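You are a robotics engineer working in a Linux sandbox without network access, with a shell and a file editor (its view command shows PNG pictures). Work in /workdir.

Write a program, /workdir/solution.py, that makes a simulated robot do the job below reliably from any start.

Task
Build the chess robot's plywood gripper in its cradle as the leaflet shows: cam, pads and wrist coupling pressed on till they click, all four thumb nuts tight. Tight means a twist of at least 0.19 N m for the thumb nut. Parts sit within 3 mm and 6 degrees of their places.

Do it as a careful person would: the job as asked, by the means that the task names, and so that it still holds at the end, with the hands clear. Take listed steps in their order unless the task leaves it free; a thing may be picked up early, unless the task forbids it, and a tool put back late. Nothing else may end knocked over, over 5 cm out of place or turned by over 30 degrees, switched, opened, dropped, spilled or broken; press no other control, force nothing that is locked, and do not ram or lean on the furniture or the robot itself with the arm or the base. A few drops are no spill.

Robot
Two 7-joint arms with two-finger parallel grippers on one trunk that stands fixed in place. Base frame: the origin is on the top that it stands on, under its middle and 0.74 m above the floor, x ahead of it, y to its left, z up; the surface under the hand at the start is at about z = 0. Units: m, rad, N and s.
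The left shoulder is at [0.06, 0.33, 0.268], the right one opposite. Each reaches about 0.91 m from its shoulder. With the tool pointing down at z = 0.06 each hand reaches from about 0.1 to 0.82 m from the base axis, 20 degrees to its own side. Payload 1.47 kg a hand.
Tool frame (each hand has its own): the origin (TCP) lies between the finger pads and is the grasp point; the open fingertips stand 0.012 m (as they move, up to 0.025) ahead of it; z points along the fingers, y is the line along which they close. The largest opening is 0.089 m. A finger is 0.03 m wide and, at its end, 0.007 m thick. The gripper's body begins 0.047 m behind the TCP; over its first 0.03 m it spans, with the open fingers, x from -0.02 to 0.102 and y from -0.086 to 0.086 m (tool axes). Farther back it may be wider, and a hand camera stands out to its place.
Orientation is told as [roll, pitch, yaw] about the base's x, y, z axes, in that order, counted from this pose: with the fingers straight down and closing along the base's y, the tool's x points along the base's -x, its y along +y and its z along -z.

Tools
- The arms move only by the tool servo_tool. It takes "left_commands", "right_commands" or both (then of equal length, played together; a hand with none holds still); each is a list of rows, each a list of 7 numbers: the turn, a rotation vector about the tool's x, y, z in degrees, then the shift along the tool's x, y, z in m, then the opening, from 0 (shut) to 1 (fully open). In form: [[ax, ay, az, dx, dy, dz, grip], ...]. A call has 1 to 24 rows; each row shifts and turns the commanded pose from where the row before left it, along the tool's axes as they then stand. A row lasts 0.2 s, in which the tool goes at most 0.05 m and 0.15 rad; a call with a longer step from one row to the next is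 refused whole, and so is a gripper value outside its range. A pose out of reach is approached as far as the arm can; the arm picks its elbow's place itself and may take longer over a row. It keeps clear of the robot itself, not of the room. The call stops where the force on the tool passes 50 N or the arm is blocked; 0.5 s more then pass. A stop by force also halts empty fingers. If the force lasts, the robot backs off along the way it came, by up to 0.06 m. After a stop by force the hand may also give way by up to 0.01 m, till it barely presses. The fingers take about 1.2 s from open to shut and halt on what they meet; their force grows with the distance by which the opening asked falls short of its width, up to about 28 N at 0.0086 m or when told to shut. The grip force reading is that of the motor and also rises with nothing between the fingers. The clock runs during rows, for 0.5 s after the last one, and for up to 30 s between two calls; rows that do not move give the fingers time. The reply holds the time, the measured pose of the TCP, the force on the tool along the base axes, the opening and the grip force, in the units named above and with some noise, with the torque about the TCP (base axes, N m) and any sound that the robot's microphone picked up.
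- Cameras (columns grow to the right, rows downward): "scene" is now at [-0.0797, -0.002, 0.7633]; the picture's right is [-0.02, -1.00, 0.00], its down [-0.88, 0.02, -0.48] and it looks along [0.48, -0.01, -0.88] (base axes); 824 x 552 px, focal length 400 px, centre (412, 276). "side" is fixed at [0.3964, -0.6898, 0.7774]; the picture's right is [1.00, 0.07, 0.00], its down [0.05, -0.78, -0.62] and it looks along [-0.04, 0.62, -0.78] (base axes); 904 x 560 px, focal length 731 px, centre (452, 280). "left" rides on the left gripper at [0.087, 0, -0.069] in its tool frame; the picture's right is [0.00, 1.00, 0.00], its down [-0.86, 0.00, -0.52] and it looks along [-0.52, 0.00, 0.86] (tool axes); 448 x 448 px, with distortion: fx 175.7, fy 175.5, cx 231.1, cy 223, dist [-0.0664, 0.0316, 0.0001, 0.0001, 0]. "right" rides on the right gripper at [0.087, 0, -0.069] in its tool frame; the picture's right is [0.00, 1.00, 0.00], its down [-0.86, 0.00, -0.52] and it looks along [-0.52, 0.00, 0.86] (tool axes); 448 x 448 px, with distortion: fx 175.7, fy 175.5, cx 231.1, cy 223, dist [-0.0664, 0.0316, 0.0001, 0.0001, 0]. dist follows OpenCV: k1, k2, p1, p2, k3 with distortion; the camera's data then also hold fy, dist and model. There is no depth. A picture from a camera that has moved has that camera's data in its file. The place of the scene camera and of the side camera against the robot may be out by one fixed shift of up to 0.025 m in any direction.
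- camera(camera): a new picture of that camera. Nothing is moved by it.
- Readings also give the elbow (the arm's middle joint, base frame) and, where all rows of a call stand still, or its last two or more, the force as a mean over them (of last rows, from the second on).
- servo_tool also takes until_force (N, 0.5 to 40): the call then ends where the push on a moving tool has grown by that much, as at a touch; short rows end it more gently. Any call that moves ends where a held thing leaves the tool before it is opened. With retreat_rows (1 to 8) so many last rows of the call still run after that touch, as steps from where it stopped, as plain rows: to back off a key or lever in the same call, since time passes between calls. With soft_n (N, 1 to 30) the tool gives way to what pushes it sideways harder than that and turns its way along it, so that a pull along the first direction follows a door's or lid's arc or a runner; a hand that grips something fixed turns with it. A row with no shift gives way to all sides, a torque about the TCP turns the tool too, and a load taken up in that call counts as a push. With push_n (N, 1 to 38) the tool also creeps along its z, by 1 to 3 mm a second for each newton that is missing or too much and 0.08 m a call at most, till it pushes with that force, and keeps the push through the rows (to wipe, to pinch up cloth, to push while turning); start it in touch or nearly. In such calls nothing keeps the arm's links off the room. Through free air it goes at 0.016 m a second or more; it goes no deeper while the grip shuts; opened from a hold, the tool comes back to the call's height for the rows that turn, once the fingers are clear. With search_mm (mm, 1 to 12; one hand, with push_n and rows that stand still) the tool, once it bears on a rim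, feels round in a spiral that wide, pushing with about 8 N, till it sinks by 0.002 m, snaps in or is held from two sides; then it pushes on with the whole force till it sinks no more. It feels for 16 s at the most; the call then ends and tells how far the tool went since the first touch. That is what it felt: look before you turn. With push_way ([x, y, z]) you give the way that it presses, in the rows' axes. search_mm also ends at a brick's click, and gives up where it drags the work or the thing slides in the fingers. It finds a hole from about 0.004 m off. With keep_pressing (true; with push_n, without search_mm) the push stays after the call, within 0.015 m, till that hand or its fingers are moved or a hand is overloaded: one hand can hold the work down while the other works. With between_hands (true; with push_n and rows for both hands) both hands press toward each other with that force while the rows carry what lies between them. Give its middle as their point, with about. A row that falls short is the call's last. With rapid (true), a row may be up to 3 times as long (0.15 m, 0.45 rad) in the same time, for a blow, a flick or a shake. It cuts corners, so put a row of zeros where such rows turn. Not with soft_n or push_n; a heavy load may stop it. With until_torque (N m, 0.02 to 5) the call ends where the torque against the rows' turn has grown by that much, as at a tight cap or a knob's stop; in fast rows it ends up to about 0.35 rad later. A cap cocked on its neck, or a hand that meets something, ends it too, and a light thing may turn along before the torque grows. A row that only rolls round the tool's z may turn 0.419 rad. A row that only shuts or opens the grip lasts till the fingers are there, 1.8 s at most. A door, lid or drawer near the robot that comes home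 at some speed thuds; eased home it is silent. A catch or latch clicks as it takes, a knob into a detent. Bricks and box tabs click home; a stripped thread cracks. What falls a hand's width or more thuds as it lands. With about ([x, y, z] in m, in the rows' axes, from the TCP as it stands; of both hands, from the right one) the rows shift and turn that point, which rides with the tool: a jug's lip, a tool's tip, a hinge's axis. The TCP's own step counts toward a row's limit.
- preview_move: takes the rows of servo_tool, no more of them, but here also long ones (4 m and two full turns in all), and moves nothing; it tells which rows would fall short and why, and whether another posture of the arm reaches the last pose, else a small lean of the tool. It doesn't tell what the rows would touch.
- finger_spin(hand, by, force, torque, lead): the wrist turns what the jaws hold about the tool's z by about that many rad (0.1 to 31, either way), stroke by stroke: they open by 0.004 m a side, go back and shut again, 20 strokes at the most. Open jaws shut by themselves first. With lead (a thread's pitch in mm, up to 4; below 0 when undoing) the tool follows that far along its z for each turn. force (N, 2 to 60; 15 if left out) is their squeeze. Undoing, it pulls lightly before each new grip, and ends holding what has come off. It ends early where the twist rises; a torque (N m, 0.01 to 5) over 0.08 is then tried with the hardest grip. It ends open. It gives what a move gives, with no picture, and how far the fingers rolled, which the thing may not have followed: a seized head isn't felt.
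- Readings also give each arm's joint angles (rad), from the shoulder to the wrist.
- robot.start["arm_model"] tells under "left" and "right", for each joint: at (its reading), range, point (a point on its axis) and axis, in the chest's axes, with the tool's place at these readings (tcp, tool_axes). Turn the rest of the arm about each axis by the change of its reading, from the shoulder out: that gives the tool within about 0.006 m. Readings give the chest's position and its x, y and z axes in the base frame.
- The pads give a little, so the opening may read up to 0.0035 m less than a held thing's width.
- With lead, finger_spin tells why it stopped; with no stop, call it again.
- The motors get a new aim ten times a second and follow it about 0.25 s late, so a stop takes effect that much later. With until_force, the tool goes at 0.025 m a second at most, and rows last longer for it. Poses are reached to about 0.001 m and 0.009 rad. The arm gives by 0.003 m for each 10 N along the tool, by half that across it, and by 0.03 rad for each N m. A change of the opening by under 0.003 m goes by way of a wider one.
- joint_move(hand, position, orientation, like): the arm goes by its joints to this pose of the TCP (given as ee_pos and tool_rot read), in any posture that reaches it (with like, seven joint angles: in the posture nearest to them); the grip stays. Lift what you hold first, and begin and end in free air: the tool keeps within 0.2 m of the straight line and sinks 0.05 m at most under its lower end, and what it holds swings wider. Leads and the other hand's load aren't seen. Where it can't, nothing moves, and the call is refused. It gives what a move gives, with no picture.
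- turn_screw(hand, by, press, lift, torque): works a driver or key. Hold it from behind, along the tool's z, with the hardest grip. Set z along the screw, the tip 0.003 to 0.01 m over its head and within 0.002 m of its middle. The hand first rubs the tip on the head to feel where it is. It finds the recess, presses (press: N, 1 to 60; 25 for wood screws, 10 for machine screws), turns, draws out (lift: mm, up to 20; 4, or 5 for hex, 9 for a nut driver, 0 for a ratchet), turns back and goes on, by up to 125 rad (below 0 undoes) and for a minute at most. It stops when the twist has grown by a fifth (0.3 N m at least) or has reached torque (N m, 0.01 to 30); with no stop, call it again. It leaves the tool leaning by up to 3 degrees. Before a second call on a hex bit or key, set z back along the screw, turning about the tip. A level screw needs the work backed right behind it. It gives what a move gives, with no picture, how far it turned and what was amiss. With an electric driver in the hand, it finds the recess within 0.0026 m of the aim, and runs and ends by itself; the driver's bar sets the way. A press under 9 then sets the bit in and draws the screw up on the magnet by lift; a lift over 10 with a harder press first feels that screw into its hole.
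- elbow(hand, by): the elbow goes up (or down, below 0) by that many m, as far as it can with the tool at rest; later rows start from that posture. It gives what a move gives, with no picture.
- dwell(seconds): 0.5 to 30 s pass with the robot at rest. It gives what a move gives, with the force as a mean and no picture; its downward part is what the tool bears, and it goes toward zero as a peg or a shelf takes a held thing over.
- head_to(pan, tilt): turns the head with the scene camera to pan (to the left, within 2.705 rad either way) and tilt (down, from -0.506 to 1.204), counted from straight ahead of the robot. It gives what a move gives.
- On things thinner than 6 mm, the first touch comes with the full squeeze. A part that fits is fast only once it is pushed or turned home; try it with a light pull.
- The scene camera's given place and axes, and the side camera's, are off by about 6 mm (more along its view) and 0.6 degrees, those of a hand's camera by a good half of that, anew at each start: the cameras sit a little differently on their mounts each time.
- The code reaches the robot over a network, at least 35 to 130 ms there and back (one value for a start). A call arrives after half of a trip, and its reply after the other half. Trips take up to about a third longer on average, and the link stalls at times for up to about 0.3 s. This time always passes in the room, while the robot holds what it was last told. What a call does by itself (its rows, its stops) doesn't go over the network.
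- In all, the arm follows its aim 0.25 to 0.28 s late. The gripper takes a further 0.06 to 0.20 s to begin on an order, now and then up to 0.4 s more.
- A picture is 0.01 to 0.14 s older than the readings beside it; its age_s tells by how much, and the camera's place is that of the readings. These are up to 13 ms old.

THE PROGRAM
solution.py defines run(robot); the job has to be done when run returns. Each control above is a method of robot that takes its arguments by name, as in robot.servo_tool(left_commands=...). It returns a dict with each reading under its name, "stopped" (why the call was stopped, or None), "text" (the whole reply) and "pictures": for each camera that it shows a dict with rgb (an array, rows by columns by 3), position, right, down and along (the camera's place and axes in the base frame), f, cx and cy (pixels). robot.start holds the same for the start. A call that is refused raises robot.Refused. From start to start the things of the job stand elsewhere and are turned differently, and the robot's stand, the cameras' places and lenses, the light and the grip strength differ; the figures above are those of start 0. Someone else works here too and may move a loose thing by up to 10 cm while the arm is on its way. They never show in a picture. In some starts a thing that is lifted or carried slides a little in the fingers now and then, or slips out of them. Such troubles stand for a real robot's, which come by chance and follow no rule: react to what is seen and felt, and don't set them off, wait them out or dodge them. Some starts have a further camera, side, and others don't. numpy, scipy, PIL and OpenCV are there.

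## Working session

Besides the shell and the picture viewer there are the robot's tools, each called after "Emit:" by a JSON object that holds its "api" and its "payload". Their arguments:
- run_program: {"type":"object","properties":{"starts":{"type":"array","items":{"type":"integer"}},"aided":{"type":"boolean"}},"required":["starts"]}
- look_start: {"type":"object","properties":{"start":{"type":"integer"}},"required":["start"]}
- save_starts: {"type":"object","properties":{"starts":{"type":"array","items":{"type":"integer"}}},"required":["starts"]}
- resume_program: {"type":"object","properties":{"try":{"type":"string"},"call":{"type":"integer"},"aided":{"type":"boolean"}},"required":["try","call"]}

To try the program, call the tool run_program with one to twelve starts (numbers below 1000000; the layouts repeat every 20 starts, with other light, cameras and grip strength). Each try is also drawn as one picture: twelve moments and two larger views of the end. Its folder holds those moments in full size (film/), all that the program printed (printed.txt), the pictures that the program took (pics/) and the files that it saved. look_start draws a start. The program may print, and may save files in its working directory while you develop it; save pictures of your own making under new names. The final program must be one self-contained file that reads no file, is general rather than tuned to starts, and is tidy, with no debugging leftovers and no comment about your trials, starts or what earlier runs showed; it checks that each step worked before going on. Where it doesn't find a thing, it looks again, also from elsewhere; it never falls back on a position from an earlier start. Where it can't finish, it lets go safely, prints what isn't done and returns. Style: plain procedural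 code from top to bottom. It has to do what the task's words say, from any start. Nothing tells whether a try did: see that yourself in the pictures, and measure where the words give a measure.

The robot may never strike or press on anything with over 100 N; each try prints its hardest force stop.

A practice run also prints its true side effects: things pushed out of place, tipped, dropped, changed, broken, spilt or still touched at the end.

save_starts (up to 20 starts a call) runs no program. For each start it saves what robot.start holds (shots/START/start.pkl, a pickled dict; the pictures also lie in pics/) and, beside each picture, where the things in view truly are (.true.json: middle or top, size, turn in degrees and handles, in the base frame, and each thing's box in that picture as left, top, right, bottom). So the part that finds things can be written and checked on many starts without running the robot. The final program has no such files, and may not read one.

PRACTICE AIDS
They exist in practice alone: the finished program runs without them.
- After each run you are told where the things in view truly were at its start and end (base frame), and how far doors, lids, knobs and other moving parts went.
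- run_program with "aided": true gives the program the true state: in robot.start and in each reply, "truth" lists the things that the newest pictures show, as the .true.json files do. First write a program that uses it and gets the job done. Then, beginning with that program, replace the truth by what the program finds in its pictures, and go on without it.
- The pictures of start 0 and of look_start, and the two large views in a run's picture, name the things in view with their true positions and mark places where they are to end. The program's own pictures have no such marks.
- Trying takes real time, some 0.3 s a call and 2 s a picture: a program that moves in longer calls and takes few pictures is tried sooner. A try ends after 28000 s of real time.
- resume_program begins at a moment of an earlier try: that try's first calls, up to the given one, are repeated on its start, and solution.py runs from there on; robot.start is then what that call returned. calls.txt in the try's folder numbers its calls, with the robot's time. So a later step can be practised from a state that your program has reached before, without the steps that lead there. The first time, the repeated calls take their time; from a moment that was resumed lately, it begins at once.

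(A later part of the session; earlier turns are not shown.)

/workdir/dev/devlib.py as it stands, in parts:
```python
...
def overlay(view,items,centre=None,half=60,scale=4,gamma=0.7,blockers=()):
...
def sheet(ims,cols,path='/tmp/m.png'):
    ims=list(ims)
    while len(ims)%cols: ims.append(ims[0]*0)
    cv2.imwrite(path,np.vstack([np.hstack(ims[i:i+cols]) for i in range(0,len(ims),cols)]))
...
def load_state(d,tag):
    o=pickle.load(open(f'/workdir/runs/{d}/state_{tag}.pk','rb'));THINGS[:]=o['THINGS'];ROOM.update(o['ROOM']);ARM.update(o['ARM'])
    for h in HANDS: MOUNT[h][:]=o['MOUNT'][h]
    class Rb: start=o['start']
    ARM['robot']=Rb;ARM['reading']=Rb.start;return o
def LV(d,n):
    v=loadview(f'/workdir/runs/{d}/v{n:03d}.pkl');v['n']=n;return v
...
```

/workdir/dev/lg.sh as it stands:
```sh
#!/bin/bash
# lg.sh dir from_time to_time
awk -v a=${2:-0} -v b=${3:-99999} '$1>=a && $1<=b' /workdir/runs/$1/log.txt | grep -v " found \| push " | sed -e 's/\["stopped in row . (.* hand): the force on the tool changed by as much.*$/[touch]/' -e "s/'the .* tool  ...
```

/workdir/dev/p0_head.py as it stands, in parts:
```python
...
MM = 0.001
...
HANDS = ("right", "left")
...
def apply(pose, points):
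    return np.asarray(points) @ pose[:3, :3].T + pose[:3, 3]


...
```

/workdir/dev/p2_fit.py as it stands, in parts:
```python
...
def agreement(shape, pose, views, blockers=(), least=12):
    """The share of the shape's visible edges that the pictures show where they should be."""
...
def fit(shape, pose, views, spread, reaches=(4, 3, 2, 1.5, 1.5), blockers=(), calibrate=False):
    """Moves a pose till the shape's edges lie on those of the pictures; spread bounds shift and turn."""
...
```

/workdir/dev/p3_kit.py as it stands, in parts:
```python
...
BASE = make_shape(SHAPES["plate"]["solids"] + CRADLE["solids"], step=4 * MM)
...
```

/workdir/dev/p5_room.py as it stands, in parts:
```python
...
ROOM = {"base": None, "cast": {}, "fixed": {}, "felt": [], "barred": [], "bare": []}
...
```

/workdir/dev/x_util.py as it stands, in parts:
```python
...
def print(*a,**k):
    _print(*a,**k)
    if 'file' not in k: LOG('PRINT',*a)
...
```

```bash
cd /workdir/dev; ./lg.sh 032_start53 300 1500 210 | grep -v "refit plate\|checked\|centred" | head -90
```

```text
 304.2 116 refit servo [-0.5 0 0 0. 0 2.1] 0.3 0.38 48
 309.1 116 closed 0.02 0.02 [1.8 -0.2 0.3 0.2 -0.2 -0.2]
 315.6 117 refit servo [0.4 -0.1 0 0. 0 0.3] 0.35 0.41 49
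 315.6 117 refit servo [4.6 0.1 -0.3 0.7 -0.2 -1.2] 0.41 0.51 49
 319.0 117 touched [0.4 0.5 5.6 -0.1 -0.1 -0.1]
 322.9 117 ! [went [-0.0013, -0.0018, -0.0059]', sank]
 322.9 117 searched [-0.8 -1.6 -0.5 -0.1 -0.3 0 ]
 325.0 117 refit servo [-0.7 0.3 0 0 0 -0.1] 0.27 0.37 50
 325.0 117 truth [('servo motor', [451.0, -23.0, 40.0], -90.0, 0)] 
 325.0 117 ==== step 2 cam round 6 calls 225
 326.4 117 ==== step 2 cam round 7 calls 226
 370.8 118 look round cam [0.2428 0.2159 0.02 ] [51, 52, 53, 54, 55]
 370.8 120 ==== step 2 cam round 8 calls 254
 370.8 121 fit cam right part [242.2 213.8 14. 0 0 162.9] tool [242.2 213.8 40.7 -26.8 -178. 0 ] seat tool [441.5 -21.4 76.2 0.3 -180. 0 ] 0.016
 380.1 121 refit cam [-0.3 -0.2 0 0. 0 0.3] 0.73 0.8 56
 384.9 121 closed 0.028 0.028 [0. -0.7 -0.1 0.2 0 0. ]
 390.6 121 refit cam [-0.2 -0.2 0 0. 0 -0.6] 0.61 0.71 57
 390.6 121 refit cam [-0.4 0 -0.3 -0.1 0.5 0 ] 0.71 0.72 57
 390.6 121 refit servo [0.1 0 0 0 0 0. ] 0.18 0.2 57
 394.4 121 touched [-0.8 -0.4 7.5 -0.1 -0.1 0.2]
 407.0 121 ! [went [-0.0013, -0.0009, -0.007]', 'heard: snap', sank]
 407.0 121 searched [0 0.5 0.4 1. 0 -0.2]
 408.2 121 pressed [-0.4 0.7 0.2 1.2 -0.1 -0.2]
 411.0 121 refit cam [0.3 1.1 0 0 0 0. ] 0.26 0.67 58
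 411.0 121 truth [('oval cam', [440.0, -23.0, 56.0], 90.0, 0)] 
 411.0 121 ==== step 3 bush round 9 calls 273
 411.0 123 fit bush right part [300.8 307.7 14. 0 0 0.1] tool [300.8 307.7 55. 0.2 -180. 0 ] seat tool [401.4 2.5 64. -23.2 -178.5 0 ] 0.016
 420.8 123 refit bush [-0.3 -1.6 0 0 0 -0.1] 0.29 0.7 59
 425.6 123 closed 0.0192 0.02 [-0.8 0.3 0.4 0 0.2 0 ]
 433.8 123 refit bush [0.7 -0.2 0 0 0 0.3] 0.37 0.47 60
 433.8 123 refit bush [0 -0.4 0.3 -0.7 0 0 ] 0.47 0.5 60
 441.3 123 touched [0.6 0.1 0.4 0.2 0.1 0.2]
 443.3 123 refit bush [0.1 -0.3 0 0. 0 0 ] 0.25 0.27 61
 443.3 123 truth [('pivot bush', [401.0, 1.0, 42.0], -82.0, 0), ('pivot bush', [305.0, 163.0, 33.0], -175.0, 0)] 
 443.3 123 ==== step 4 bush round 10 calls 293
 470.6 125 refit servo [-0.5 -0.6 0 0 0 0 ] 0.43 0.49 62
 470.6 125 refit cam [0.7 0.6 0 0 0 0 ] 0.58 0.73 62
 470.6 125 refit bush [-0.7 -1.1 0 0 0 0 ] 0.41 0.62 62
 470.6 125 ==== step 4 bush round 11 calls 314
 470.6 126 fit bush right part [305.8 165.1 14. 0 0 0. ] tool [305.8 165.1 55. 0.1 -180. 0 ] seat tool [401.5 -45.5 64. 23.8 -178.4 0 ] 0.016
 478.4 126 refit bush [-0.4 -1.9 0 0 0 0 ] 0.23 0.72 67
 483.2 126 closed 0.0202 0.02 [1.5 -0.9 -1.5 -0.1 0 0.1]
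 489.9 126 refit bush [0.1 0.3 0 0 0 0.3] 0.43 0.46 68
 489.9 126 refit bush [0 0.5 0.3 1. 1.4 0 ] 0.46 0.56 68
 494.2 127 touched [0.6 0.3 45.7 0.2 0 -0.2]
 504.5 127 ! [went [-0.0008, -0.0023, -0.0004]', sank]
 504.5 127 searched [0.1 -1.1 -0.6 1.3 -1.2 -0.4]
 506.6 127 refit bush [0.2 0.2 0 0 0 0 ] 0.21 0.21 69
 506.6 127 truth [('pivot bush', [401.0, 0.0, 42.0], -82.0, 0), ('pivot bush', [400.0, -49.0, 42.0], -159.0, 0)] 
 506.6 127 ==== step 5 left finger round 12 calls 332
 534.5 128 refit servo [-0.1 -0.6 0 0 0 0 ] 0.47 0.48 70
 534.5 128 refit cam [0.1 0.9 0 0 0 0.1] 0.5 0.73 70
 534.5 128 refit bush [0. -1.1 0 0 0 0 ] 0.45 0.62 70
 534.5 128 refit bush [-0.5 -0.1 0 0 0 0 ] 0.32 0.33 70
 534.5 129 ==== step 5 left finger round 13 calls 353
 534.5 129 ==== step 5 left finger round 14 calls 353
 565.0 129 look round left finger [0.2029 -0.0007 0.02 ] [75, 76, 77, 78, 79]
 565.0 131 ==== step 5 left finger round 15 calls 373
 565.0 132 resettle left finger right part [209.3 -25.9 8. 19.9 -21.6 -81.6] z [-0.4521 -0.0078 0.8919] to [0. 0 1.] tool [201.2 -59.7 32.6 105.5 120.2 28.6] in tool [32.6 0 27.5 0 177.1 0 ] place [293.5 -203. 
 578.9 132 closed 0.0139 0.014 [1.4 1.4 0.4 0.2 0.1 0.1]
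 589.4 132 set down [-0.2 -0.5 0.8 0.1 0.2 0 ] ["stopped in row 11 (right hand): the force on the tool changed by as much as was asked; the commanded pose now lies on the row's line, as far along as the tool go
 591.7 132 ==== step 5 left finger round 16 calls 387
 632.2 133 look round left finger [0.2927 -0.2618 0.0258] [81, 82, 83, 84, 85]
 632.2 141 ==== step 5 left finger round 17 calls 417
 632.2 141 fit left finger left part [295.6 -236.9 14. 0 0 89.3] tool [295.6 -236.9 40.5 146.3 104.9 0 ] seat tool [401.4 2.5 75.4 177.8 -27.9 0 ] 0.016
 646.6 142 refit left finger [0.9 -1.2 0 0 0 2. ] 0.09 0.13 86
 646.6 142 PRINT Trying again, as the left finger is not where it was seen.
 646.6 142 ==== step 5 left finger round 18 calls 422
 679.1 142 look round left finger [0.2958 -0.2611 0.0253] [87, 88, 89, 90, 91]
 679.1 148 ==== step 5 left finger round 19 calls 444
 679.1 148 fit left finger left part [316. -287.3 14. 0 0 91.9] tool [316. -287.3 40.5 143.9 108.2 0 ] seat tool [401.4 2.5 75.4 177.8 -27.9 0 ] 0.016
 691.2 148 refit left finger [-3.9 1.4 0 0 0 0.5] 0.26 0.85 92
 691.2 148 PRINT Trying again, as the left finger is not where it was seen.
 691.2 148 ==== step 5 left finger round 20 calls 449
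 724.6 150 look round left finger [0.3142 -0.3163 0.0253] [93, 94, 95, 96, 97]
 724.6 154 ==== step 5 left finger round 21 calls 471
 724.6 154 fit left finger left part [316. -288.4 14. 0 0 91.5] tool [316. -288.4 40.5 144.2 107.7 0 ] seat tool [401.4 2.5 75.4 177.8 -27.9 0 ] 0.016
 734.6 154 refit left finger [-2.9 1.1 0 0 0 0.9] 0.36 0.86 98
 734.6 154 PRINT Trying again, as the left finger is not where it was seen.
 734.6 154 ==== step 5 left finger round 22 calls 476
 766.5 156 look round left finger [0.3145 -0.3164 0.0253] [99, 100, 101, 102, 103]
 766.5 159 ==== step 5 left finger round 23 calls 498
 766.5 160 fit left finger left part [315.9 -288.9 14. 0 0 91.5] tool [315.9 -288.9 40.5 144.2 107.7 0 ] seat tool [401.4 2.5 75.4 177.8 -27.9 0 ] 0.016
 776.7 160 refit left finger [-2.5 1.1 0 0 0 0.8] 0.41 0.85 104
 781.5 160 closed 0.033 0.034 [0.3 -0.4 -1. -0.2 0.1 0.1]
 791.5 160 refit left finger [-1.2 -0.8 0 0 0 -0.3] 0.29 0.83 105
 791.5 161 refit left finger [0.4 -0.2 0.6 0.2 -0.5 -0.1] 0.83 0.84 105
 796.5 161 dab 13.5 [0.3 -0.9 12.9] [0.5 -0.4 0.6]
 798.1 161 dab 13.5 [-0.1 -0.6 12.9] [0.2 -0.2 0.7]
 799.7 161 dab 13.5 [0.9 -0.4 12.8] [0.1 0.1 0.4]
```

```bash
cd /workdir/dev; cat p7_find.py
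```

```text
# ---------------------------------------------------------------- finding the parts

VOXEL = 3 * MM
FLAT = np.array([3 * MM, 3 * MM, 0.1 * MM, 1e-5, 1e-5, 0.1])  # how freely a fit may shift and turn a pose
FREE = np.array([3 * MM, 3 * MM, 2 * MM, 0.2, 0.2, 0.2])
ON_SIDE, ON_END, OVER = turn([np.pi / 2, 0, 0]), turn([0, np.pi / 2, 0]), turn([np.pi, 0, 0])
RESTS = {  # the ways in which each kind can lie on a flat surface, besides upright
    "servo": [ON_SIDE, ON_SIDE.T, ON_END, ON_END.T], "bush": [ON_SIDE], "collar": [ON_SIDE], "pad": [ON_SIDE],
    "spacer": [ON_SIDE], "nut": [ON_SIDE, OVER], "coupling": [ON_SIDE],
}
PALE = ("white", "grey")
FAMILIES = {("orange",): ["coupling"], ("red",): ["pad"], ("blue",): ["servo"], ("brass",): ["bush"],
            ("wood",): ["cover", "left finger", "right finger", "bush"], PALE: ["cam", "spacer", "nut", "collar", "servo"]}
TINTS = {kind: colours for colours, kinds in FAMILIES.items() for kind in kinds}
TINTS.update(servo=("blue", *PALE), nut=("grey",), collar=("grey",), bush=("brass", "wood"), plate=("wood",))
CLICKING = ("cam", "pad", "coupling")
REVERSIBLE = ("cam", "collar", "pad", "spacer", "coupling")
ROUND = ("bush", "collar", "pad", "spacer", "nut", "coupling")
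LABEL = grid((0.002, -0.004, 0.025), (0.014, 0.004, 0.025), 0.004)
COUNT = {"bush": 2, "collar": 2, "pad": 2, "spacer": 4, "nut": 4}


@functools.cache
def inner_points(kind):
    """Points spread through a part, and the number of voxels that it fills."""
    corners = SHAPES[kind]["corners"]
    points = np.random.default_rng(0).uniform(corners.min(0), corners.max(0), (4000, 3))
    points = points[depth_outside(SHAPES[kind]["solids"], points) < 0]
    return points, len(points) / 4000 * np.prod(np.ptp(corners, axis=0) / VOXEL)


def top_points(kind, pose):
    """Points of a part's upper surface, away from its rims and holes."""
    shape, points = SHAPES[kind], inner_points(kind)[0]
    points = points[(depth_outside(shape["solids"], points) < -1.2 * MM) & (depth_outside(shape["marks"], points) > MM)]
    points = points + 1.5 * MM * pose[2, :3]
    return apply(pose, points[depth_outside(shape["solids"], points + MM * pose[2, :3]) > 0][:100])


def placed(points, axes, positions):
    return points @ np.swapaxes(axes, -1, -2) + positions[..., None, :]


def resting(kind, axes, positions):
    """The positions raised or lowered till the part touches mat or table."""
    rim = SHAPES[kind]["point"][~SHAPES[kind]["outline_only"]]
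    rim = placed(rim[::len(rim) // 140 * 2 + 1], axes, positions)
    return positions + UP * (floor_height(rim) - rim[..., 2]).max(-1)[..., None]


def middle_of(thing):
    return apply(thing["pose"], SHAPES[thing["kind"]]["middle"])


def is_upright(thing):
    return tilt_of(thing["pose"]) < np.radians(3)


def best_filling(kind, rest, seed, volume, corner, upright=None):
    """The pose that best fills the volume about the seed, and its worth; given an upright guess, a leaning pose."""
    random = np.random.default_rng(0)
    shape, points, size_in_voxels = SHAPES[kind], inner_points(kind)[0][:130], inner_points(kind)[1]
    count = 1500 if "finger" in kind or upright is not None else 400
    axes = Rotation.from_rotvec(np.outer(random.uniform(-np.pi, np.pi, count), UP)).as_matrix() @ rest
    positions = seed - placed(points[random.integers(len(points), size=(count, 1))], axes, np.zeros(3))[:, 0]
    if upright is not None:
        axes[::2], positions[::2] = upright[:3, :3], upright[:3, 3]
        middles = positions + axes @ shape["middle"]
        axes = axes @ Rotation.from_rotvec(random.normal(0, [0.6, 0.2 if "finger" in kind else 0.6, 0], (count, 3))).as_matrix()
        positions = middles - axes @ shape["middle"]
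    for size in (8, 6, 4, 3, 2, 1.5, 1, 0):
        positions = resting(kind, axes, positions)
        cells = np.rint((placed(points, axes, positions) - corner) / VOXEL).astype(int)
        worth = size_in_voxels * volume.take(np.ravel_multi_index(cells.T, volume.shape, mode="clip")).mean(0)
        parents = np.repeat(np.argsort(-worth)[:20], 12)
        noise = random.normal(0, size * MM / 2, (len(parents), 6)) * (np.arange(len(parents)) % 12 > 0)[:, None]
        middles = (positions + axes @ shape["middle"])[parents] + noise[:, :3]
        turns = noise[:, 3:] / shape["radius"] * (UP if upright is None else 1)
        axes = Rotation.from_rotvec(turns).as_matrix() @ axes[parents]
        positions = middles - axes @ shape["middle"]
    return frame(positions[0], axes[0]), worth.max()


def best_views(views, point, count=7):
    """The nearest views that show the point."""
    showing = [view for view in views if clear_pixels(view, project(view, point))]
    return sorted(showing, key=lambda view: np.linalg.norm(view["told"][:3, 3] - point))[:count]


def blockers_near(point, without=None):
    near = [(SHAPES[t["kind"]]["solids"], t["pose"]) for t in THINGS
            if t is not without and np.linalg.norm(middle_of(t) - point) < SHAPES[t["kind"]]["radius"] + 0.1]
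    return [(CRADLE["solids"], ROOM["base"]), *near]


def turned_over(kind, pose):
    return pose @ frame(SHAPES[kind]["middle"], OVER) @ frame(-SHAPES[kind]["middle"])


def head_toward(thing, way):
    """Takes that end of a part with like ends for its top which points more this way."""
    if thing["kind"] in REVERSIBLE and thing["pose"][:3, 2] @ way < 0:
        thing["pose"] = turned_over(thing["kind"], thing["pose"])


def look_alikes(kind, pose, leaning, views):
    """Poses that fill much the same space; the servo's are told apart by its label."""
    if kind == "servo":
        turns = [turn([roll * np.pi / 2, 0, 0]) @ spin(yaw) for roll in range(4 if leaning else 1) for yaw in (0, np.pi)]
        poses = [pose @ frame([0, 0, 12 * MM], axes) @ frame([0, 0, -12 * MM]) for axes in turns]
        return [max(poses, key=lambda alike: np.mean([share_of(colours, views, apply(alike, LABEL))
                                                      for colours in (PALE, ["white"])]))]
    if kind in ("nut", "bush") and (leaning or abs(pose[2, 2]) < 0.5):
        return [pose, turned_over(kind, pose)]
    return [turned_over(kind, pose) if kind in REVERSIBLE and pose[2, 2] < 0 else pose]


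def levelled(kind, pose):
    """A nearly upright pose set square on its floor."""
    floors = floor_height(apply(pose, SHAPES[kind]["corners"]))
    axes = ROOM["base"][:3, :3] if kind in ROUND else aligning(pose[:3, 2], UP) @ pose[:3, :3]
    position = apply(pose, SHAPES[kind]["middle"]) - axes @ SHAPES[kind]["middle"]
    return frame([*position[:2], floors[np.argmin(np.abs(floors - pose[2, 3]))]], axes)


def certainty(kind, pose, views, blockers):
    """How well edges and colour bear a pose out.  A spacer mirrors the ground, so lying it shows mainly by colour."""
    edges = agreement(SHAPES[kind], pose, views, blockers)
    top = top_points(kind, pose)
    tint = share_of(TINTS[kind], views, top).mean() / max(0.4, share_of(COLOURS, views, top).mean())
    floating = abs(resting(kind, pose[:3, :3], pose[:3, 3])[2] - pose[2, 3])
    if kind == "spacer" and tilt_of(pose) > 0.5:
        edges, tint = edges + 0.2, 1.8 * tint - 0.85
    inside = apply(pose, inner_points(kind)[0][:60])
    if np.mean(floor_height(inside) > MAT_TOP) > 0.7:
        return 0.0
    overlap = max(np.mean(depth_outside(solids, apply(inverse(other), inside)) < 0) for solids, other in blockers)
    return edges * np.clip((tint - 0.35) / 0.35, 0, 1) - 0.02 * max(0, floating / MM - 1.5) - overlap


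def polished(thing, rivals, views, blockers):
    """The thing in the best pose that fits lead to from leaning poses near its own and its rivals'."""
    random, kind = np.random.default_rng(0), thing["kind"]
    middle = SHAPES[kind]["middle"]
    for number in range(50):
        start = thing if number % 2 else rivals[number // 2 % len(rivals)]
        axes = start["pose"][:3, :3] @ turn(random.normal(0, [0.35, 0.1, 0.05] if "finger" in kind else 0.3, 3))
        position = resting(kind, axes, middle_of(start) - axes @ middle + random.normal(0, 1.5 * MM, 3))
        pose = random.choice(look_alikes(kind, frame(position, axes), True, views))
        pose = fit(SHAPES[kind], pose, views, FREE, (5, 4, 3, 2, 1.5, 1.5), blockers)
        sure = certainty(kind, pose, views, blockers)
        if sure > thing["sure"] + (0.01 if thing["leaning"] else 0.06):
            thing = {**thing, "pose": pose, "sure": sure, "leaning": True}
        if number > 14 and thing["sure"] > 0.48:
            break
    return thing


def identify(kinds, seed, views):
    """The part and pose that best explain the pictures about a seed, or None."""
    reach = 0.15 if TINTS[kinds[0]] == ("wood",) else 0.05
    corner = np.array([*(seed[:2] - reach), VOXEL / 2])
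    shares = votes(best_views(views, seed, 10), grid(corner, [*(seed[:2] + reach), 0.07], VOXEL))
    views, blockers = best_views(views, seed), blockers_near(seed)
    guesses = []
    for kind in kinds:
        volume = np.minimum(2 * sum(shares[COLOURS.index(colour)] for colour in TINTS[kind]) - shares.sum(0), 0.7)
        fillings = [best_filling(kind, rest, seed, volume, corner) for rest in [np.eye(3), *RESTS.get(kind, [])]]
        fillings.append(best_filling(kind, np.eye(3), seed, volume, corner, fillings[0][0]))
        for number, (pose, worth) in enumerate(fillings):
            leaning = number == len(fillings) - 1
            guesses += [(kind, alike, leaning, worth) for alike in look_alikes(kind, pose, leaning, views)]
    most = max(1.0, *(guess[3] for guess in guesses))
    guesses = [guess for guess in guesses if guess[3] > min(0.5 * most, 0.3 * inner_points(guess[0])[1])]
    if "spacer" in kinds and seed[2] - floor_height(seed) > 0.035:
        guesses.append(("spacer", frame([*seed[:2], floor_height(seed)]), False, most))
    found = []
    for kind, pose, leaning, worth in guesses:
        reaches = (9, 7, 4, 3, 2, 1.5) if kind == "cover" else (4, 3, 2, 1.5, 1.5)
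        pose = fit(SHAPES[kind], pose, views, FREE if leaning else FLAT, reaches, blockers)
        sure = certainty(kind, pose, views, blockers)
        found.append((sure + 0.2 * worth / most - 0.05 * leaning, worth / inner_points(kind)[1],
                      {"kind": kind, "pose": pose, "sure": sure, "leaning": leaning}))
    DEBUG(seed, found, most)
    _, filled, thing = max(found, key=lambda entry: entry[0], default=(0, 0, None))
    if filled > 0.25 and 0.1 < thing["sure"] < 0.56:
        thing = polished(thing, [rival for *_, rival in found if rival["kind"] == thing["kind"]], views, blockers)
    if thing and is_upright(thing):
        thing["pose"] = fit(SHAPES[thing["kind"]], levelled(thing["kind"], thing["pose"]), views, FLAT, (2, 1.5), blockers)
    return thing


def missing(kind, sure=0.0):
    return COUNT.get(kind, 1) - sum(thing["kind"] == kind and thing["sure"] >= sure for thing in THINGS)


def explain_thing(views, thing):
    explain(views, SHAPES[thing["kind"]], thing["pose"], [*TINTS[thing["kind"]], *PALE])


def is_taken(point):
    return any(depth_outside(shape["solids"], apply(inverse(pose), point)) < 2 * MM for shape, pose in obstacles())


def find_seeds(views, low, high):
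    """For each family of colours, the spots over the table that most views show in it, the clearest first."""
    step = 4 * MM
    layer = grid([*low, 2 * MM], [*high, 2 * MM], step)[:, :, 0]
    levels = [layer + UP * step * level for level in range(18)]
    shares = np.stack([votes(views, points) * (points[..., 2] > floor_height(points)) for points in levels], -1)
    seeds = {}
    for colours in FAMILIES:
        share = sum(shares[COLOURS.index(colour)] for colour in colours)
        strength = ndimage.gaussian_filter(share, 1.3 if colours == ("wood",) else 0.8)
        peaks = np.argwhere((strength > 0.33) & (strength == ndimage.maximum_filter(strength, 5)))
        seeds[colours] = layer[0, 0] + step * peaks[np.argsort(-strength[tuple(peaks.T)])]
    return seeds


def is_borne_out(thing, views):
    """False where a loose thing is in doubt, or where views near it do not show it."""
    middle = middle_of(thing)
    near = [view for view in best_views(views, middle) if np.linalg.norm(view["told"][:3, 3] - middle) < 0.24]
    return "step" in thing or thing["sure"] > 0 and (
        len(near) < 3 or certainty(thing["kind"], thing["pose"], near, blockers_near(middle, thing)) > 0.25)


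def is_phantom(thing):
    """Whether a doubtful find lies where a close look for its like has already been in vain."""
    return thing["sure"] < 0.5 and any(kind == thing["kind"] and np.linalg.norm(middle_of(thing) - point) < 0.015
                                       for kind, point in ROOM["bare"])


def off_the_mat(point):
    """The way from the mat to a point beside it, which is the way in which things topple from its edge."""
    local = apply(inverse(ROOM["base"]), point)
    return ROOM["base"][:3, :3] @ unit(local - np.clip(local, [-0.19, -0.37, -1], [0.09, 0.37, 1]))


def find_parts(views, centre=None):
    """Brings the known things up to date with the views, about one point or all over the table."""
    low, high = ROOM["base"][:2, 3] + [[-0.31, -0.424], [0.23, 0.48]]
    if centre is not None:
        low, high = np.maximum(low, centre[:2] - 0.13), np.minimum(high, centre[:2] + 0.13)
    sort_colours(views)
    THINGS[:] = [thing for thing in THINGS if is_borne_out(thing, views)]
    explain(views, CRADLE, ROOM["base"], ["wood", *PALE])
    explain(views, TRAY_RIM, ROOM["base"], PALE)
    explain(views, TRAYS, ROOM["base"], ["orange", "red", "brass", "blue", "wood"])
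    for name in ("leaflet", "trunk"):
        explain(views, *ROOM["fixed"][name], COLOURS[1:])
    for thing in THINGS:
        explain_thing(views, thing)
    for colours, seeds in find_seeds(views, low, high).items():
        for seed in seeds[:60]:
            kinds = [kind for kind in FAMILIES[colours] if missing(kind, 0.45 if kind == "servo" else 0.6) > 0]
            if kinds and not is_taken(seed) and share_of(colours, views, seed) > 0.4:
                thing = identify(kinds, seed, views)
                if thing and thing["sure"] > 0.3 and not is_phantom(thing):
                    thing["close"] = centre is not None and np.linalg.norm(middle_of(thing) - centre) < 0.05
                    head_toward(thing, UP + off_the_mat(middle_of(thing)))
                    THINGS.append(thing)
                    LOG("found", thing["kind"], pp(thing["pose"]), "tilt", round(np.degrees(tilt_of(thing["pose"]))), round(thing["sure"], 2))
                    explain_thing(views, thing)
    THINGS.sort(key=lambda thing: -thing["sure"])
    for number in reversed(range(len(THINGS))):
        if missing(THINGS[number]["kind"]) < 0:
            DEBUG(None, [THINGS[number]], 0)
            del THINGS[number]


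def views_round(target, distance):
    tools = [viewpoint(target, distance, np.radians(yaw), np.radians(lean), row)
             for yaw, lean, row in ((0, -12, 200), (75, -12, 200), (145, 0, 130), (215, -12, 200), (290, -12, 200))]
    return views_from(max(hands_in_turn(), key=lambda hand: sum(can_go(hand, tool, WIDEST) for tool in tools)), tools)


def look_round(thing):
    """Finds a loose thing anew, there or nearby, in close views from all sides."""
    target = np.clip(middle_of(thing), [0.1, -0.6, 0.02], [0.7, 0.6, 0.03])
    views = views_round(target, 0.19)
    thing["sure"] = 0
    LOG("look round", thing["kind"], target, [view.get("n") for view in views])
    find_parts(views, target)
    alike = [other for other in THINGS if other["kind"] == thing["kind"] and "step" not in other
             and gap_xy(other["pose"], thing["pose"]) < 0.03]
    for other in alike:
        head_toward(other, thing["pose"][:3, 2] + (0 if thing["kind"] in CLICKING else UP))
    if not alike and not thing["close"]:
        ROOM["bare"].append((thing["kind"], middle_of(thing)))


def search_table(shift):
    find_parts([view for hand in hands_in_turn() for view in survey_views(hand, shift)])


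def refit(thing, views, spread, offsets=(np.eye(4),)):
    """Fits a known thing again from its pose and from these offsets to it; tells how well the best fit agrees."""
    shape, blockers = SHAPES[thing["kind"]], blockers_near(middle_of(thing), thing)
    poses = [fit(shape, thing["pose"] @ offset, views, spread, blockers=blockers) for offset in offsets]
    scores = [agreement(shape, pose, views, blockers) for pose in poses]
    LOG("refit", thing["kind"], pp(inverse(thing["pose"]) @ poses[np.argmax(scores)]), round(agreement(shape, thing["pose"], views, blockers), 2), round(max(scores), 2), views[0].get("n"))
    thing["pose"] = poses[np.argmax(scores)]
    return max(scores)
```

```bash
cd /workdir/dev; grep -h " base " ../runs/032_*/log.txt | cut -c1-130; cat t50.py; ./lg.sh 032_start53 2100 2800 200 | grep -v "refit plate\|checked\|centred" | cut -c1-190 | head -70
```

```text
 175.1   45 base [421.7 -23.3  14.   -0.   -0.    0. ] truth [('cover plate', [432.0, -205.0, 26.0], -166.0, 0)] {}
 173.6   45 base [421.7 -24.9  14.    0.   -0.    0. ] truth [('cover plate', [457.0, -237.0, 26.0], -87.0, 0)] {}
 171.0   51 base [420.5 -24.4  14.   -0.   -0.    0.1] truth [('cover plate', [439.0, -199.0, 26.0], -90.0, 0)] {}
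 172.2   89 base [421.5 -21.5  14.   -0.    0.    0.2] truth [('cover plate', [439.0, -199.0, 26.0], -90.0, 0)] {}
 181.6   49 base [370.5  25.   14.   -0.    0.   -0. ] truth [('cover plate', [389.0, -149.0, 26.0], -90.0, 0)] {}
 180.8   44 base [420.9  76.6  14.    0.   -0.    0. ] truth [('cover plate', [443.0, -151.0, 26.0], -103.0, 0)] {}
 170.2   51 base [421.  -25.1  14.    0.    0.   -0.1] truth [('cover plate', [427.0, -188.0, 26.0], 77.0, 0)] {}
 178.8   56 base [421.  75.  14.  -0.  -0.   0.] truth [('cover plate', [439.0, -99.0, 26.0], -90.0, 0)] {}
 175.2   47 base [421.8 -24.3  14.   -0.    0.   -0.1] truth [('cover plate', [447.0, -174.0, 26.0], 26.0, 0)] {}
 175.9   53 base [421.6 -22.8  14.   -0.   -0.   -0. ] truth [('cover plate', [404.0, -194.0, 26.0], 69.0, 0)] {}
 173.7   44 base [421.8 -24.4  14.   -0.   -0.   -0. ] truth [('cover plate', [439.0, -199.0, 26.0], -90.0, 0)] {}
# calibration quality of a whole run: t50.py DIR...
from devlib import *
import devlib
devlib.LOG=lambda *a:None
for d in sys.argv[1:]:
    o=load_state(d,'001');V=[LV(d,n) for n in range(1,o['n']+1)];base=ROOM['base'];tr=None
    out=[d,pp(base)[[0,1,5]]]
    for h in HANDS:
        vs=[v for v in V if v['hand']==h][-17:];c=vs[:4]+[vs[4],vs[9]]
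        m=MOUNT[h].copy();b=fit(BASE,base,c,[3*MM,3*MM,1e-5,1e-5,1e-5,.02],(3,2,1.5,1.5))
        out+=[h,((b[:2,3]-base[:2,3])/MM).round(1),round(agreement(BASE,b,c),2),(m*[1e3,1e3,1e3,57,57,57]).round(1)]
    print(*out,flush=True)
2101.0 307 refit pad [0.9 7.1 0 0 0 0. ] 0.21 0.73 226
2101.0 307 refit pad [0.3 7.2 0 0 0 0 ] 0.25 0.67 226
2101.0 307 pads [array([1., 9.]), array([0.9, 9.1])] [('grip pad', [304.0, 9.0, 68.0], -47.0, 0), ('grip pad', [303.0, -38.0, 68.0], -102.0, 0)]
2129.4 308 refit pad [-0.2 -2.7 0 0 0 0 ] 0.31 0.5 227
2129.4 308 refit pad [-0.4 -2.5 0 0 0 0 ] 0.32 0.59 227
2129.4 308 pads [array([0.5, -0.7]), array([0.5, -0.5])] [('grip pad', [302.0, 0.0, 68.0], -45.0, 0), ('grip pad', [302.0, -48.0, 68.0], -99.0, 0)]
2129.4 308 ==== step 11 spacer round 52 calls 1429
2129.4 310 fit spacer right part [355.3 -205. 14. 0 0 0.3] tool [355.3 -205. 78.4 0.4 -180. 0 ] seat tool [466.3 23.7 87.4 -46.3 -173.9 0 ] 0.016
2138.4 310 refit spacer [-0.1 0.4 0 0 0 -0.1] 0.61 0.65 228
2143.2 310 closed 0.0135 0.014 [0 1.3 0.9 0.1 -0.4 -0.1]
2149.5 310 refit spacer [0.2 -0.2 0 0. 0 -0.3] 0.35 0.38 229
2149.5 310 refit spacer [0.5 -0.2 0.6 -0.6 1.7 0.1] 0.38 0.71 229
2158.2 310 touched [0.7 0.7 -0.9 -0.1 -0.1 -0.1]
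2160.3 311 refit spacer [-0.2 -1.4 0 0. 0 0 ] 0.18 0.5 230
2160.3 311 truth [('spacer', [212.0, -169.0, 25.0], 171.0, 0), ('spacer', [206.0, -333.0, 25.0], -135.0, 0), ('spacer', [466.0, 21.0, 48.0], 173.0, 0), ('spacer', [548.0, -300.0, 25.0], 52.0
2160.3 311 ==== step 12 spacer round 53 calls 1447
2160.3 346 resettle spacer left part [206.9 -333.4 0 0 0 0.4] z [0. 0 1.] to [0. 0 1.] tool [209.3 -330.8 50.4 159. 66.6 -22.3] in tool [10.5 0 49.4 -159.3 -66. 22.4] place [367.8 176.6 64.4
2212.5 346 refit spacer [-2.2 -2.8 0 0. 0 -0.2] 0.42 0.77 231
2212.5 346 PRINT Trying again, as the spacer is not where it was seen.
2212.5 346 ==== step 12 spacer round 54 calls 1461
2244.6 348 look round spacer [0.2047 -0.3361 0.0245] [232, 233, 234, 235]
2244.6 349 ==== step 12 spacer round 55 calls 1481
2244.6 353 fit spacer right part [548.2 -299.8 0 0 0 -0.1] tool [548.2 -299.8 64.4 23.4 -178.5 0 ] seat tool [466.6 -66.3 87.4 166.4 -68.6 0 ] 0.016
2269.1 353 refit spacer [0.3 0.2 0 0. 0 0.1] 0.63 0.68 236
2273.9 353 closed 0.0138 0.014 [0.2 0.1 0.3 -0.1 0.1 0.1]
2279.4 353 refit spacer [0 0 0 0 0 0.] 0.63 0.63 237
2279.4 353 refit spacer [0.3 -0.4 -0.3 -0.9 -0.1 0.1] 0.63 0.67 237
2282.9 353 touched [-0.3 -0.1 69.4 0 -0.1 -0.1]
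2294.4 353 ! [went [-0.0031, -0.0003, -0.0003]', sank]
2294.4 353 searched [1.1 1.5 -0.1 -0.9 0.4 -0.4]
2296.8 353 refit spacer [0.2 0.2 0 0 0 0. ] 0.27 0.31 238
2296.8 353 truth [('spacer', [212.0, -169.0, 25.0], 171.0, 0), ('spacer', [206.0, -333.0, 25.0], -135.0, 0), ('spacer', [466.0, 21.0, 48.0], 173.0, 0), ('spacer', [466.0, -69.0, 48.0], 158.0
2296.8 353 ==== step 13 spacer round 56 calls 1507
2328.2 355 refit servo [-0.7 -0.3 0 0 0 0 ] 0.33 0.46 239
2328.2 355 refit cam [0.6 3.1 0 0 0 0 ] 0.24 0.73 239
2328.2 355 refit bush [0.1 -0.3 0 0. 0 0 ] 0.49 0.52 239
2328.2 355 refit bush [0 0 0 0 0 -0.] 0.17 0.17 239
2328.2 357 refit left finger [-0.7 -3.3 0.1 0 0. -0.5] 0.17 0.65 239
2328.2 359 refit right finger [-0.8 -3.1 0 0. 0 -0.7] 0.17 0.69 239
2328.2 359 refit collar [0.1 -2.2 0 0. 0 0 ] 0.29 0.46 239
2328.2 359 refit collar [-0.5 -2.5 0 0. 0 0 ] 0.22 0.52 239
2328.2 360 refit pad [-0.5 -2.8 0 0 0 0 ] 0.23 0.68 239
2328.2 361 refit pad [-0.5 -2.1 0 0 0 0 ] 0.32 0.73 239
2328.2 361 refit spacer [-0.2 -1.7 0 0. 0 0 ] 0.27 0.62 239
2328.2 361 refit spacer [0.1 0.1 0 0 0 0 ] 0.25 0.26 239
2456.8 369 ==== step 13 spacer round 57 calls 1639
2456.8 369 ==== step 13 spacer round 58 calls 1639
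2485.2 370 look round spacer [0.2141 -0.1719 0.0245] [270, 271, 272, 273]
2485.2 374 ==== step 13 spacer round 59 calls 1656
2485.2 374 fit spacer left part [211.8 -171. 0 0 0 -0.1] tool [211.8 -171. 64.4 -0.2 -180. 0 ] seat tool [376.3 23.4 87.4 -89.8 -156. 0 ] 0.016
2499.3 374 refit spacer [-0.5 1.8 0 0 0 0.2] 0.26 0.47 274
2504.1 374 closed 0.0143 0.014 [1.6 1. 0.1 -0.1 -0.1 -0.3]
2513.4 375 refit spacer [0. -0.6 0 0 0. -0.3] 0.37 0.45 275
2513.4 375 refit spacer [3.7 -0.6 -0.3 -1.3 0.5 0 ] 0.45 0.68 275
2516.6 375 touched [0 0.6 70.1 0 0.3 0.1]
2529.4 375 ! [went [0.0, -0.0021, -0.0715]', sank]
2529.4 375 searched [4.4 -1.2 -1.3 -0.5 -1. 0.2]
2531.6 375 refit spacer [-0.4 -0.3 0 0. 0 0 ] 0.23 0.33 276
2531.6 375 truth [('spacer', [376.0, 21.0, 48.0], 98.0, 0), ('spacer', [206.0, -333.0, 25.0], -135.0, 0), ('spacer', [466.0, 21.0, 48.0], 173.0, 0), ('spacer', [466.0, -69.0, 48.0], 159.0, 0
2531.6 375 ==== step 14 spacer round 60 calls 1674
2560.3 376 refit servo [0.6 -0.4 0 0. 0 0 ] 0.45 0.56 277
2560.3 376 refit cam [-0.1 -1.2 0 0. 0 0 ] 0.26 0.36 277
2560.3 377 refit bush [-0.1 0.1 0 0 0 0 ] 0.28 0.31 277
2560.3 377 refit bush [0. 0 0 0 0 -0.] 0.5 0.51 277
2560.3 380 refit left finger [-0.3 -0.5 0 0 0 0.3] 0.38 0.41 277
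2560.3 382 refit right finger [0.1 -0.6 0 0. 0 -0.3] 0.34 0.38 277
2560.3 383 refit collar [-0.1 0.1 0 0 0 0 ] 0.34 0.35 277
2560.3 383 refit collar [-0.4 0.3 0 0 0 0 ] 0.34 0.34 277
2560.3 384 refit pad [-0.3 -7.1 0 0. 0 0 ] 0.31 0.45 277
2560.3 386 refit pad [-0.4 0.4 0 0 0 0 ] 0.39 0.43 277
```

```bash
cd /workdir/dev; cat p2_fit.py
```

```text
# ---------------------------------------------------------------- cameras and edge fitting

MOUNT = {hand: np.zeros(6) for hand in HANDS}  # each camera's shift and turn on its mount


def make_view(hand, picture, tool, opening):
    axes = np.stack([picture["right"], picture["down"], picture["along"]], 1)
    left, _, right = np.linalg.svd(axes)
    return {"hand": hand, "told": frame(picture["position"], left @ right), "tool": tool, "opening": opening,
            "focal": np.array([picture["f"], picture["fy"]]), "centre": np.array([picture["cx"], picture["cy"]]),
            "dist": picture["dist"], "rgb": cv2.GaussianBlur(picture["rgb"].astype(np.float32), (0, 0), 0.6)}


def camera_pose(view):
    mount = MOUNT[view["hand"]]
    return view["told"] @ frame(mount[:3], turn(mount[3:]))


def project(view, points):
    local = apply(inverse(camera_pose(view)), points)
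    flat = local[..., :2] / np.maximum(local[..., 2:], 1e-3)
    square = np.minimum(dot(flat, flat), 9)[..., None]
    return flat * (1 + view["dist"][0] * square + view["dist"][1] * square ** 2) * view["focal"] + view["centre"]


def sample(image, pixels):
    """The image's values at an array of fractional pixels; zero outside it."""
    flat = pixels.reshape(-1, 2).astype(np.float32)
    count = len(flat)
    rows = np.resize(flat, (count // 1024 + 1, 1024, 2))
    values = cv2.remap(image, rows, None, cv2.INTER_LINEAR).reshape((-1,) + image.shape[2:])[:count]
    return values.reshape(pixels.shape[:-1] + image.shape[2:])


def in_sight(view, points, blockers=()):
    """Which points lie in the picture, hidden neither by the gripper nor by the (solids, pose) blockers."""
    pixels = project(view, points)
    seen = np.all((pixels > 5) & (pixels < np.array(view["rgb"].shape[1::-1]) - 6), 1)
    eye = camera_pose(view)[:3, 3]
    for solids, pose in [(finger_outlines(round(view["opening"] / MM)), view["tool"]), *blockers]:
        back = inverse(pose)
        seen[seen] = ~hidden(solids, apply(back, points[seen]), apply(back, eye))
    return seen


def facing_edges(shape, pose, view):
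    sight = unit(apply(inverse(pose), camera_pose(view)[:3, 3]) - shape["point"])
    first, second = dot(sight, shape["first"]), dot(sight, shape["second"])
    return np.flatnonzero(np.where(shape["outline_only"], first * second < 0, np.maximum(first, second) > 0.08))


def visible_edges(shape, pose, view, blockers=()):
    index = facing_edges(shape, pose, view)
    return index[in_sight(view, apply(pose, shape["point"][index]), [(shape["solids"], pose), *blockers])]


def edge_pixels(shape, pose, view, index):
    """Edge points in the base frame, their pixels, their normals in the picture, and their weights."""
    points = apply(pose, shape["point"][index])
    pixels = project(view, points)
    along = project(view, points + MM * shape["along"][index] @ pose[:3, :3].T) - pixels
    weight = np.minimum(np.linalg.norm(along, axis=1), 1)
    return points, pixels, unit(along)[:, ::-1] * [1, -1], weight


def find_edges(view, pixels, normals, reach):
    """Offset along each normal to the likeliest edge within reach pixels, and its clearness (0 to 1)."""
    steps = np.arange(-np.ceil(reach) - 1, np.ceil(reach) + 1.1, 0.5)
    line = pixels[:, None] + steps[:, None] * normals[:, None]
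    side = normals[:, None, ::-1] * [0.8, -0.8]
    profile = (sample(view["rgb"], line + side) + sample(view["rgb"], line - side)) / 2
    change = profile[:, 2:] - profile[:, :-2]
    slope = np.sqrt(dot(change, change))
    contrast = slope[:, 1:-1] / (2.0 + profile[:, 2:-2] @ np.full(3, 0.035 / 3))
    before, peak, after = slope[:, :-2], slope[:, 1:-1], slope[:, 2:]
    offsets = steps[2:-2] + 0.25 * np.clip((after - before) / np.maximum(2 * peak - before - after, 1e-6), -1, 1)
    clearness = np.where((peak >= before) & (peak > after), contrast ** 2 / (1 + contrast ** 2), 0)
    best = np.argmax(clearness * np.exp(-(offsets / reach) ** 2), 1)
    rows = np.arange(len(pixels))
    return offsets[rows, best], clearness[rows, best]


def edge_equations(shape, pose, view, index, reach):
    """Linear equations (rates, offsets, weights) in the shape's shift and turn and then in the mount's."""
    points, pixels, normals, weight = edge_pixels(shape, pose, view, index)
    offsets, clearness = find_edges(view, pixels, normals, reach)
    moved = project(view, points + 1e-5 * np.eye(3)[:, None])
    rate = dot(moved - pixels, normals).T / 1e-5
    camera = camera_pose(view)
    rates = np.c_[rate, np.cross(points - pose[:3, 3], rate), -rate @ camera[:3, :3],
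                  -np.cross(points - camera[:3, 3], rate) @ camera[:3, :3]]
    return rates, offsets, weight * clearness ** 2


def robust_step(rates, offsets, weights, reach, spread, so_far):
    """Least squares that ignores stray edges and keeps the whole change within about the spread."""
    step = np.zeros(rates.shape[1])
    for scale in (reach, reach / 2, reach / 3):
        weighted = rates.T * (weights / (1 + ((offsets - rates @ step) / scale) ** 2) ** 2) / reach
        step = np.linalg.solve(weighted @ rates + np.diag(1 / spread ** 2), weighted @ offsets - so_far / spread ** 2)
    return step


def agreement(shape, pose, views, blockers=(), least=12):
    """The share of the shape's visible edges that the pictures show where they should be."""
    found, total = 0.0, 0.0
    for view in views:
        index = visible_edges(shape, pose, view, blockers)
        if len(index):
            _, pixels, normals, weight = edge_pixels(shape, pose, view, index)
            offsets, clearness = find_edges(view, pixels, normals, 1.5)
            found += np.sum(weight * clearness * np.exp(-(offsets / 0.9) ** 2))
            total += weight.sum()
    return found / max(total, least)


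def fit(shape, pose, views, spread, reaches=(4, 3, 2, 1.5, 1.5), blockers=(), calibrate=False):
    """Moves a pose till the shape's edges lie on those of the pictures; spread bounds shift and turn."""
    spread = np.r_[spread, [5 * MM] * 3, [0.01] * 3] if calibrate else np.array(spread, float)
    change = np.zeros(len(spread))
    for number, reach in enumerate(reaches):
        if number % 2 == 0:
            visible = [(view, visible_edges(shape, pose, view, blockers)) for view in views]
        equations = [edge_equations(shape, pose, view, index, reach) for view, index in visible if len(index)]
        if not equations:
            break
        rates, offsets, weights = (np.concatenate(column) for column in zip(*equations))
        step = robust_step(rates[:, :len(spread)], offsets, weights, reach, spread, change)
        change += step
        pose = frame(pose[:3, 3] + step[:3], turn(step[3:6]) @ pose[:3, :3])
        if calibrate:
            MOUNT[views[0]["hand"]] += step[6:]
    return pose
```

```bash
cd /workdir/dev; export OMP_NUM_THREADS=1; python3 t50.py 032_start53 032_start50 032_start51 032_start63 032_start57 032_start54; cat > t63.py <<'E'
from devlib import *
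d=sys.argv[1]
o=load_state(d,'001');V=[LV(d,n) for n in range(1,o['n']+1)];base=ROOM['base']
ims=[]
for h in HANDS:
    vs=[v for v in V if v['hand']==h][-17:];c=vs[:4]
    b=fit(BASE,base,c,[3*MM,3*MM,1e-5,1e-5,1e-5,.02],(3,2,1.5,1.5))
    print(h,[round(agreement(BASE,b,[v]),2) for v in c],[v['n'] for v in c])
    ims+=[overlay(v,[(BASE,b)],centre=apply(b,[-0.02,0,0.02]),half=85,scale=2.2) for v in c]
sheet(ims,4)
E
python3 t63.py 032_start53
```

```text
032_start53 [421.5 -21.5   0.2] right [-0.2 -2.6] 0.66 [ 4.  -2.5 -1.1  0.1 -0.1  0.1] left [-0.  -0.1] 0.53 [  0.5   2.6 -12.8   0.3   0.3  -0.4]
032_start50 [421.7 -23.3   0. ] right [-0.3 -0.5] 0.75 [ 0.6 -0.4  1.6  0.1  0.1  0.1] left [-0. -0.] 0.65 [-5.  -3.4 -4.1 -0.1  0.1 -0. ]
032_start51 [421.7 -24.9   0. ] right [-0.5  0.4] 0.78 [ 0.1  0.2 -1.2  0.1 -0.  -0.2] left [ 0. -0.] 0.78 [-2.2  0.8 -0.8 -0.3  0.3  0.3]
032_start63 [421.6 -22.8  -0. ] right [-0.  -0.7] 0.78 [-4.2  3.7 -1.  -0.   0.2  0.1] left [-0. -0.] 0.69 [-2.6  0.4 -3.1 -0.2  0.3 -0.2]
032_start57 [421.  -25.1  -0.1] right [-0.4  0.6] 0.74 [-0.6  2.9 -7.   0.  -0.3  0.3] left [-0. -0.] 0.74 [-5.   4.5 -6.7  0.   0.1  0.1]
032_start54 [370.5  25.   -0. ] right [0.2 0.3] 0.75 [ 1.6  2.2 -4.4 -0.   0.1 -0. ] left [0. 0.] 0.7 [ 1.  -2.2  1.3  0.1  0.1 -0.1]
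right [np.float64(0.61), np.float64(0.71), np.float64(0.63), np.float64(0.67)] [3, 4, 5, 6]
left [np.float64(0.21), np.float64(0.39), np.float64(0.21), np.float64(0.71)] [20, 21, 22, 23]
```

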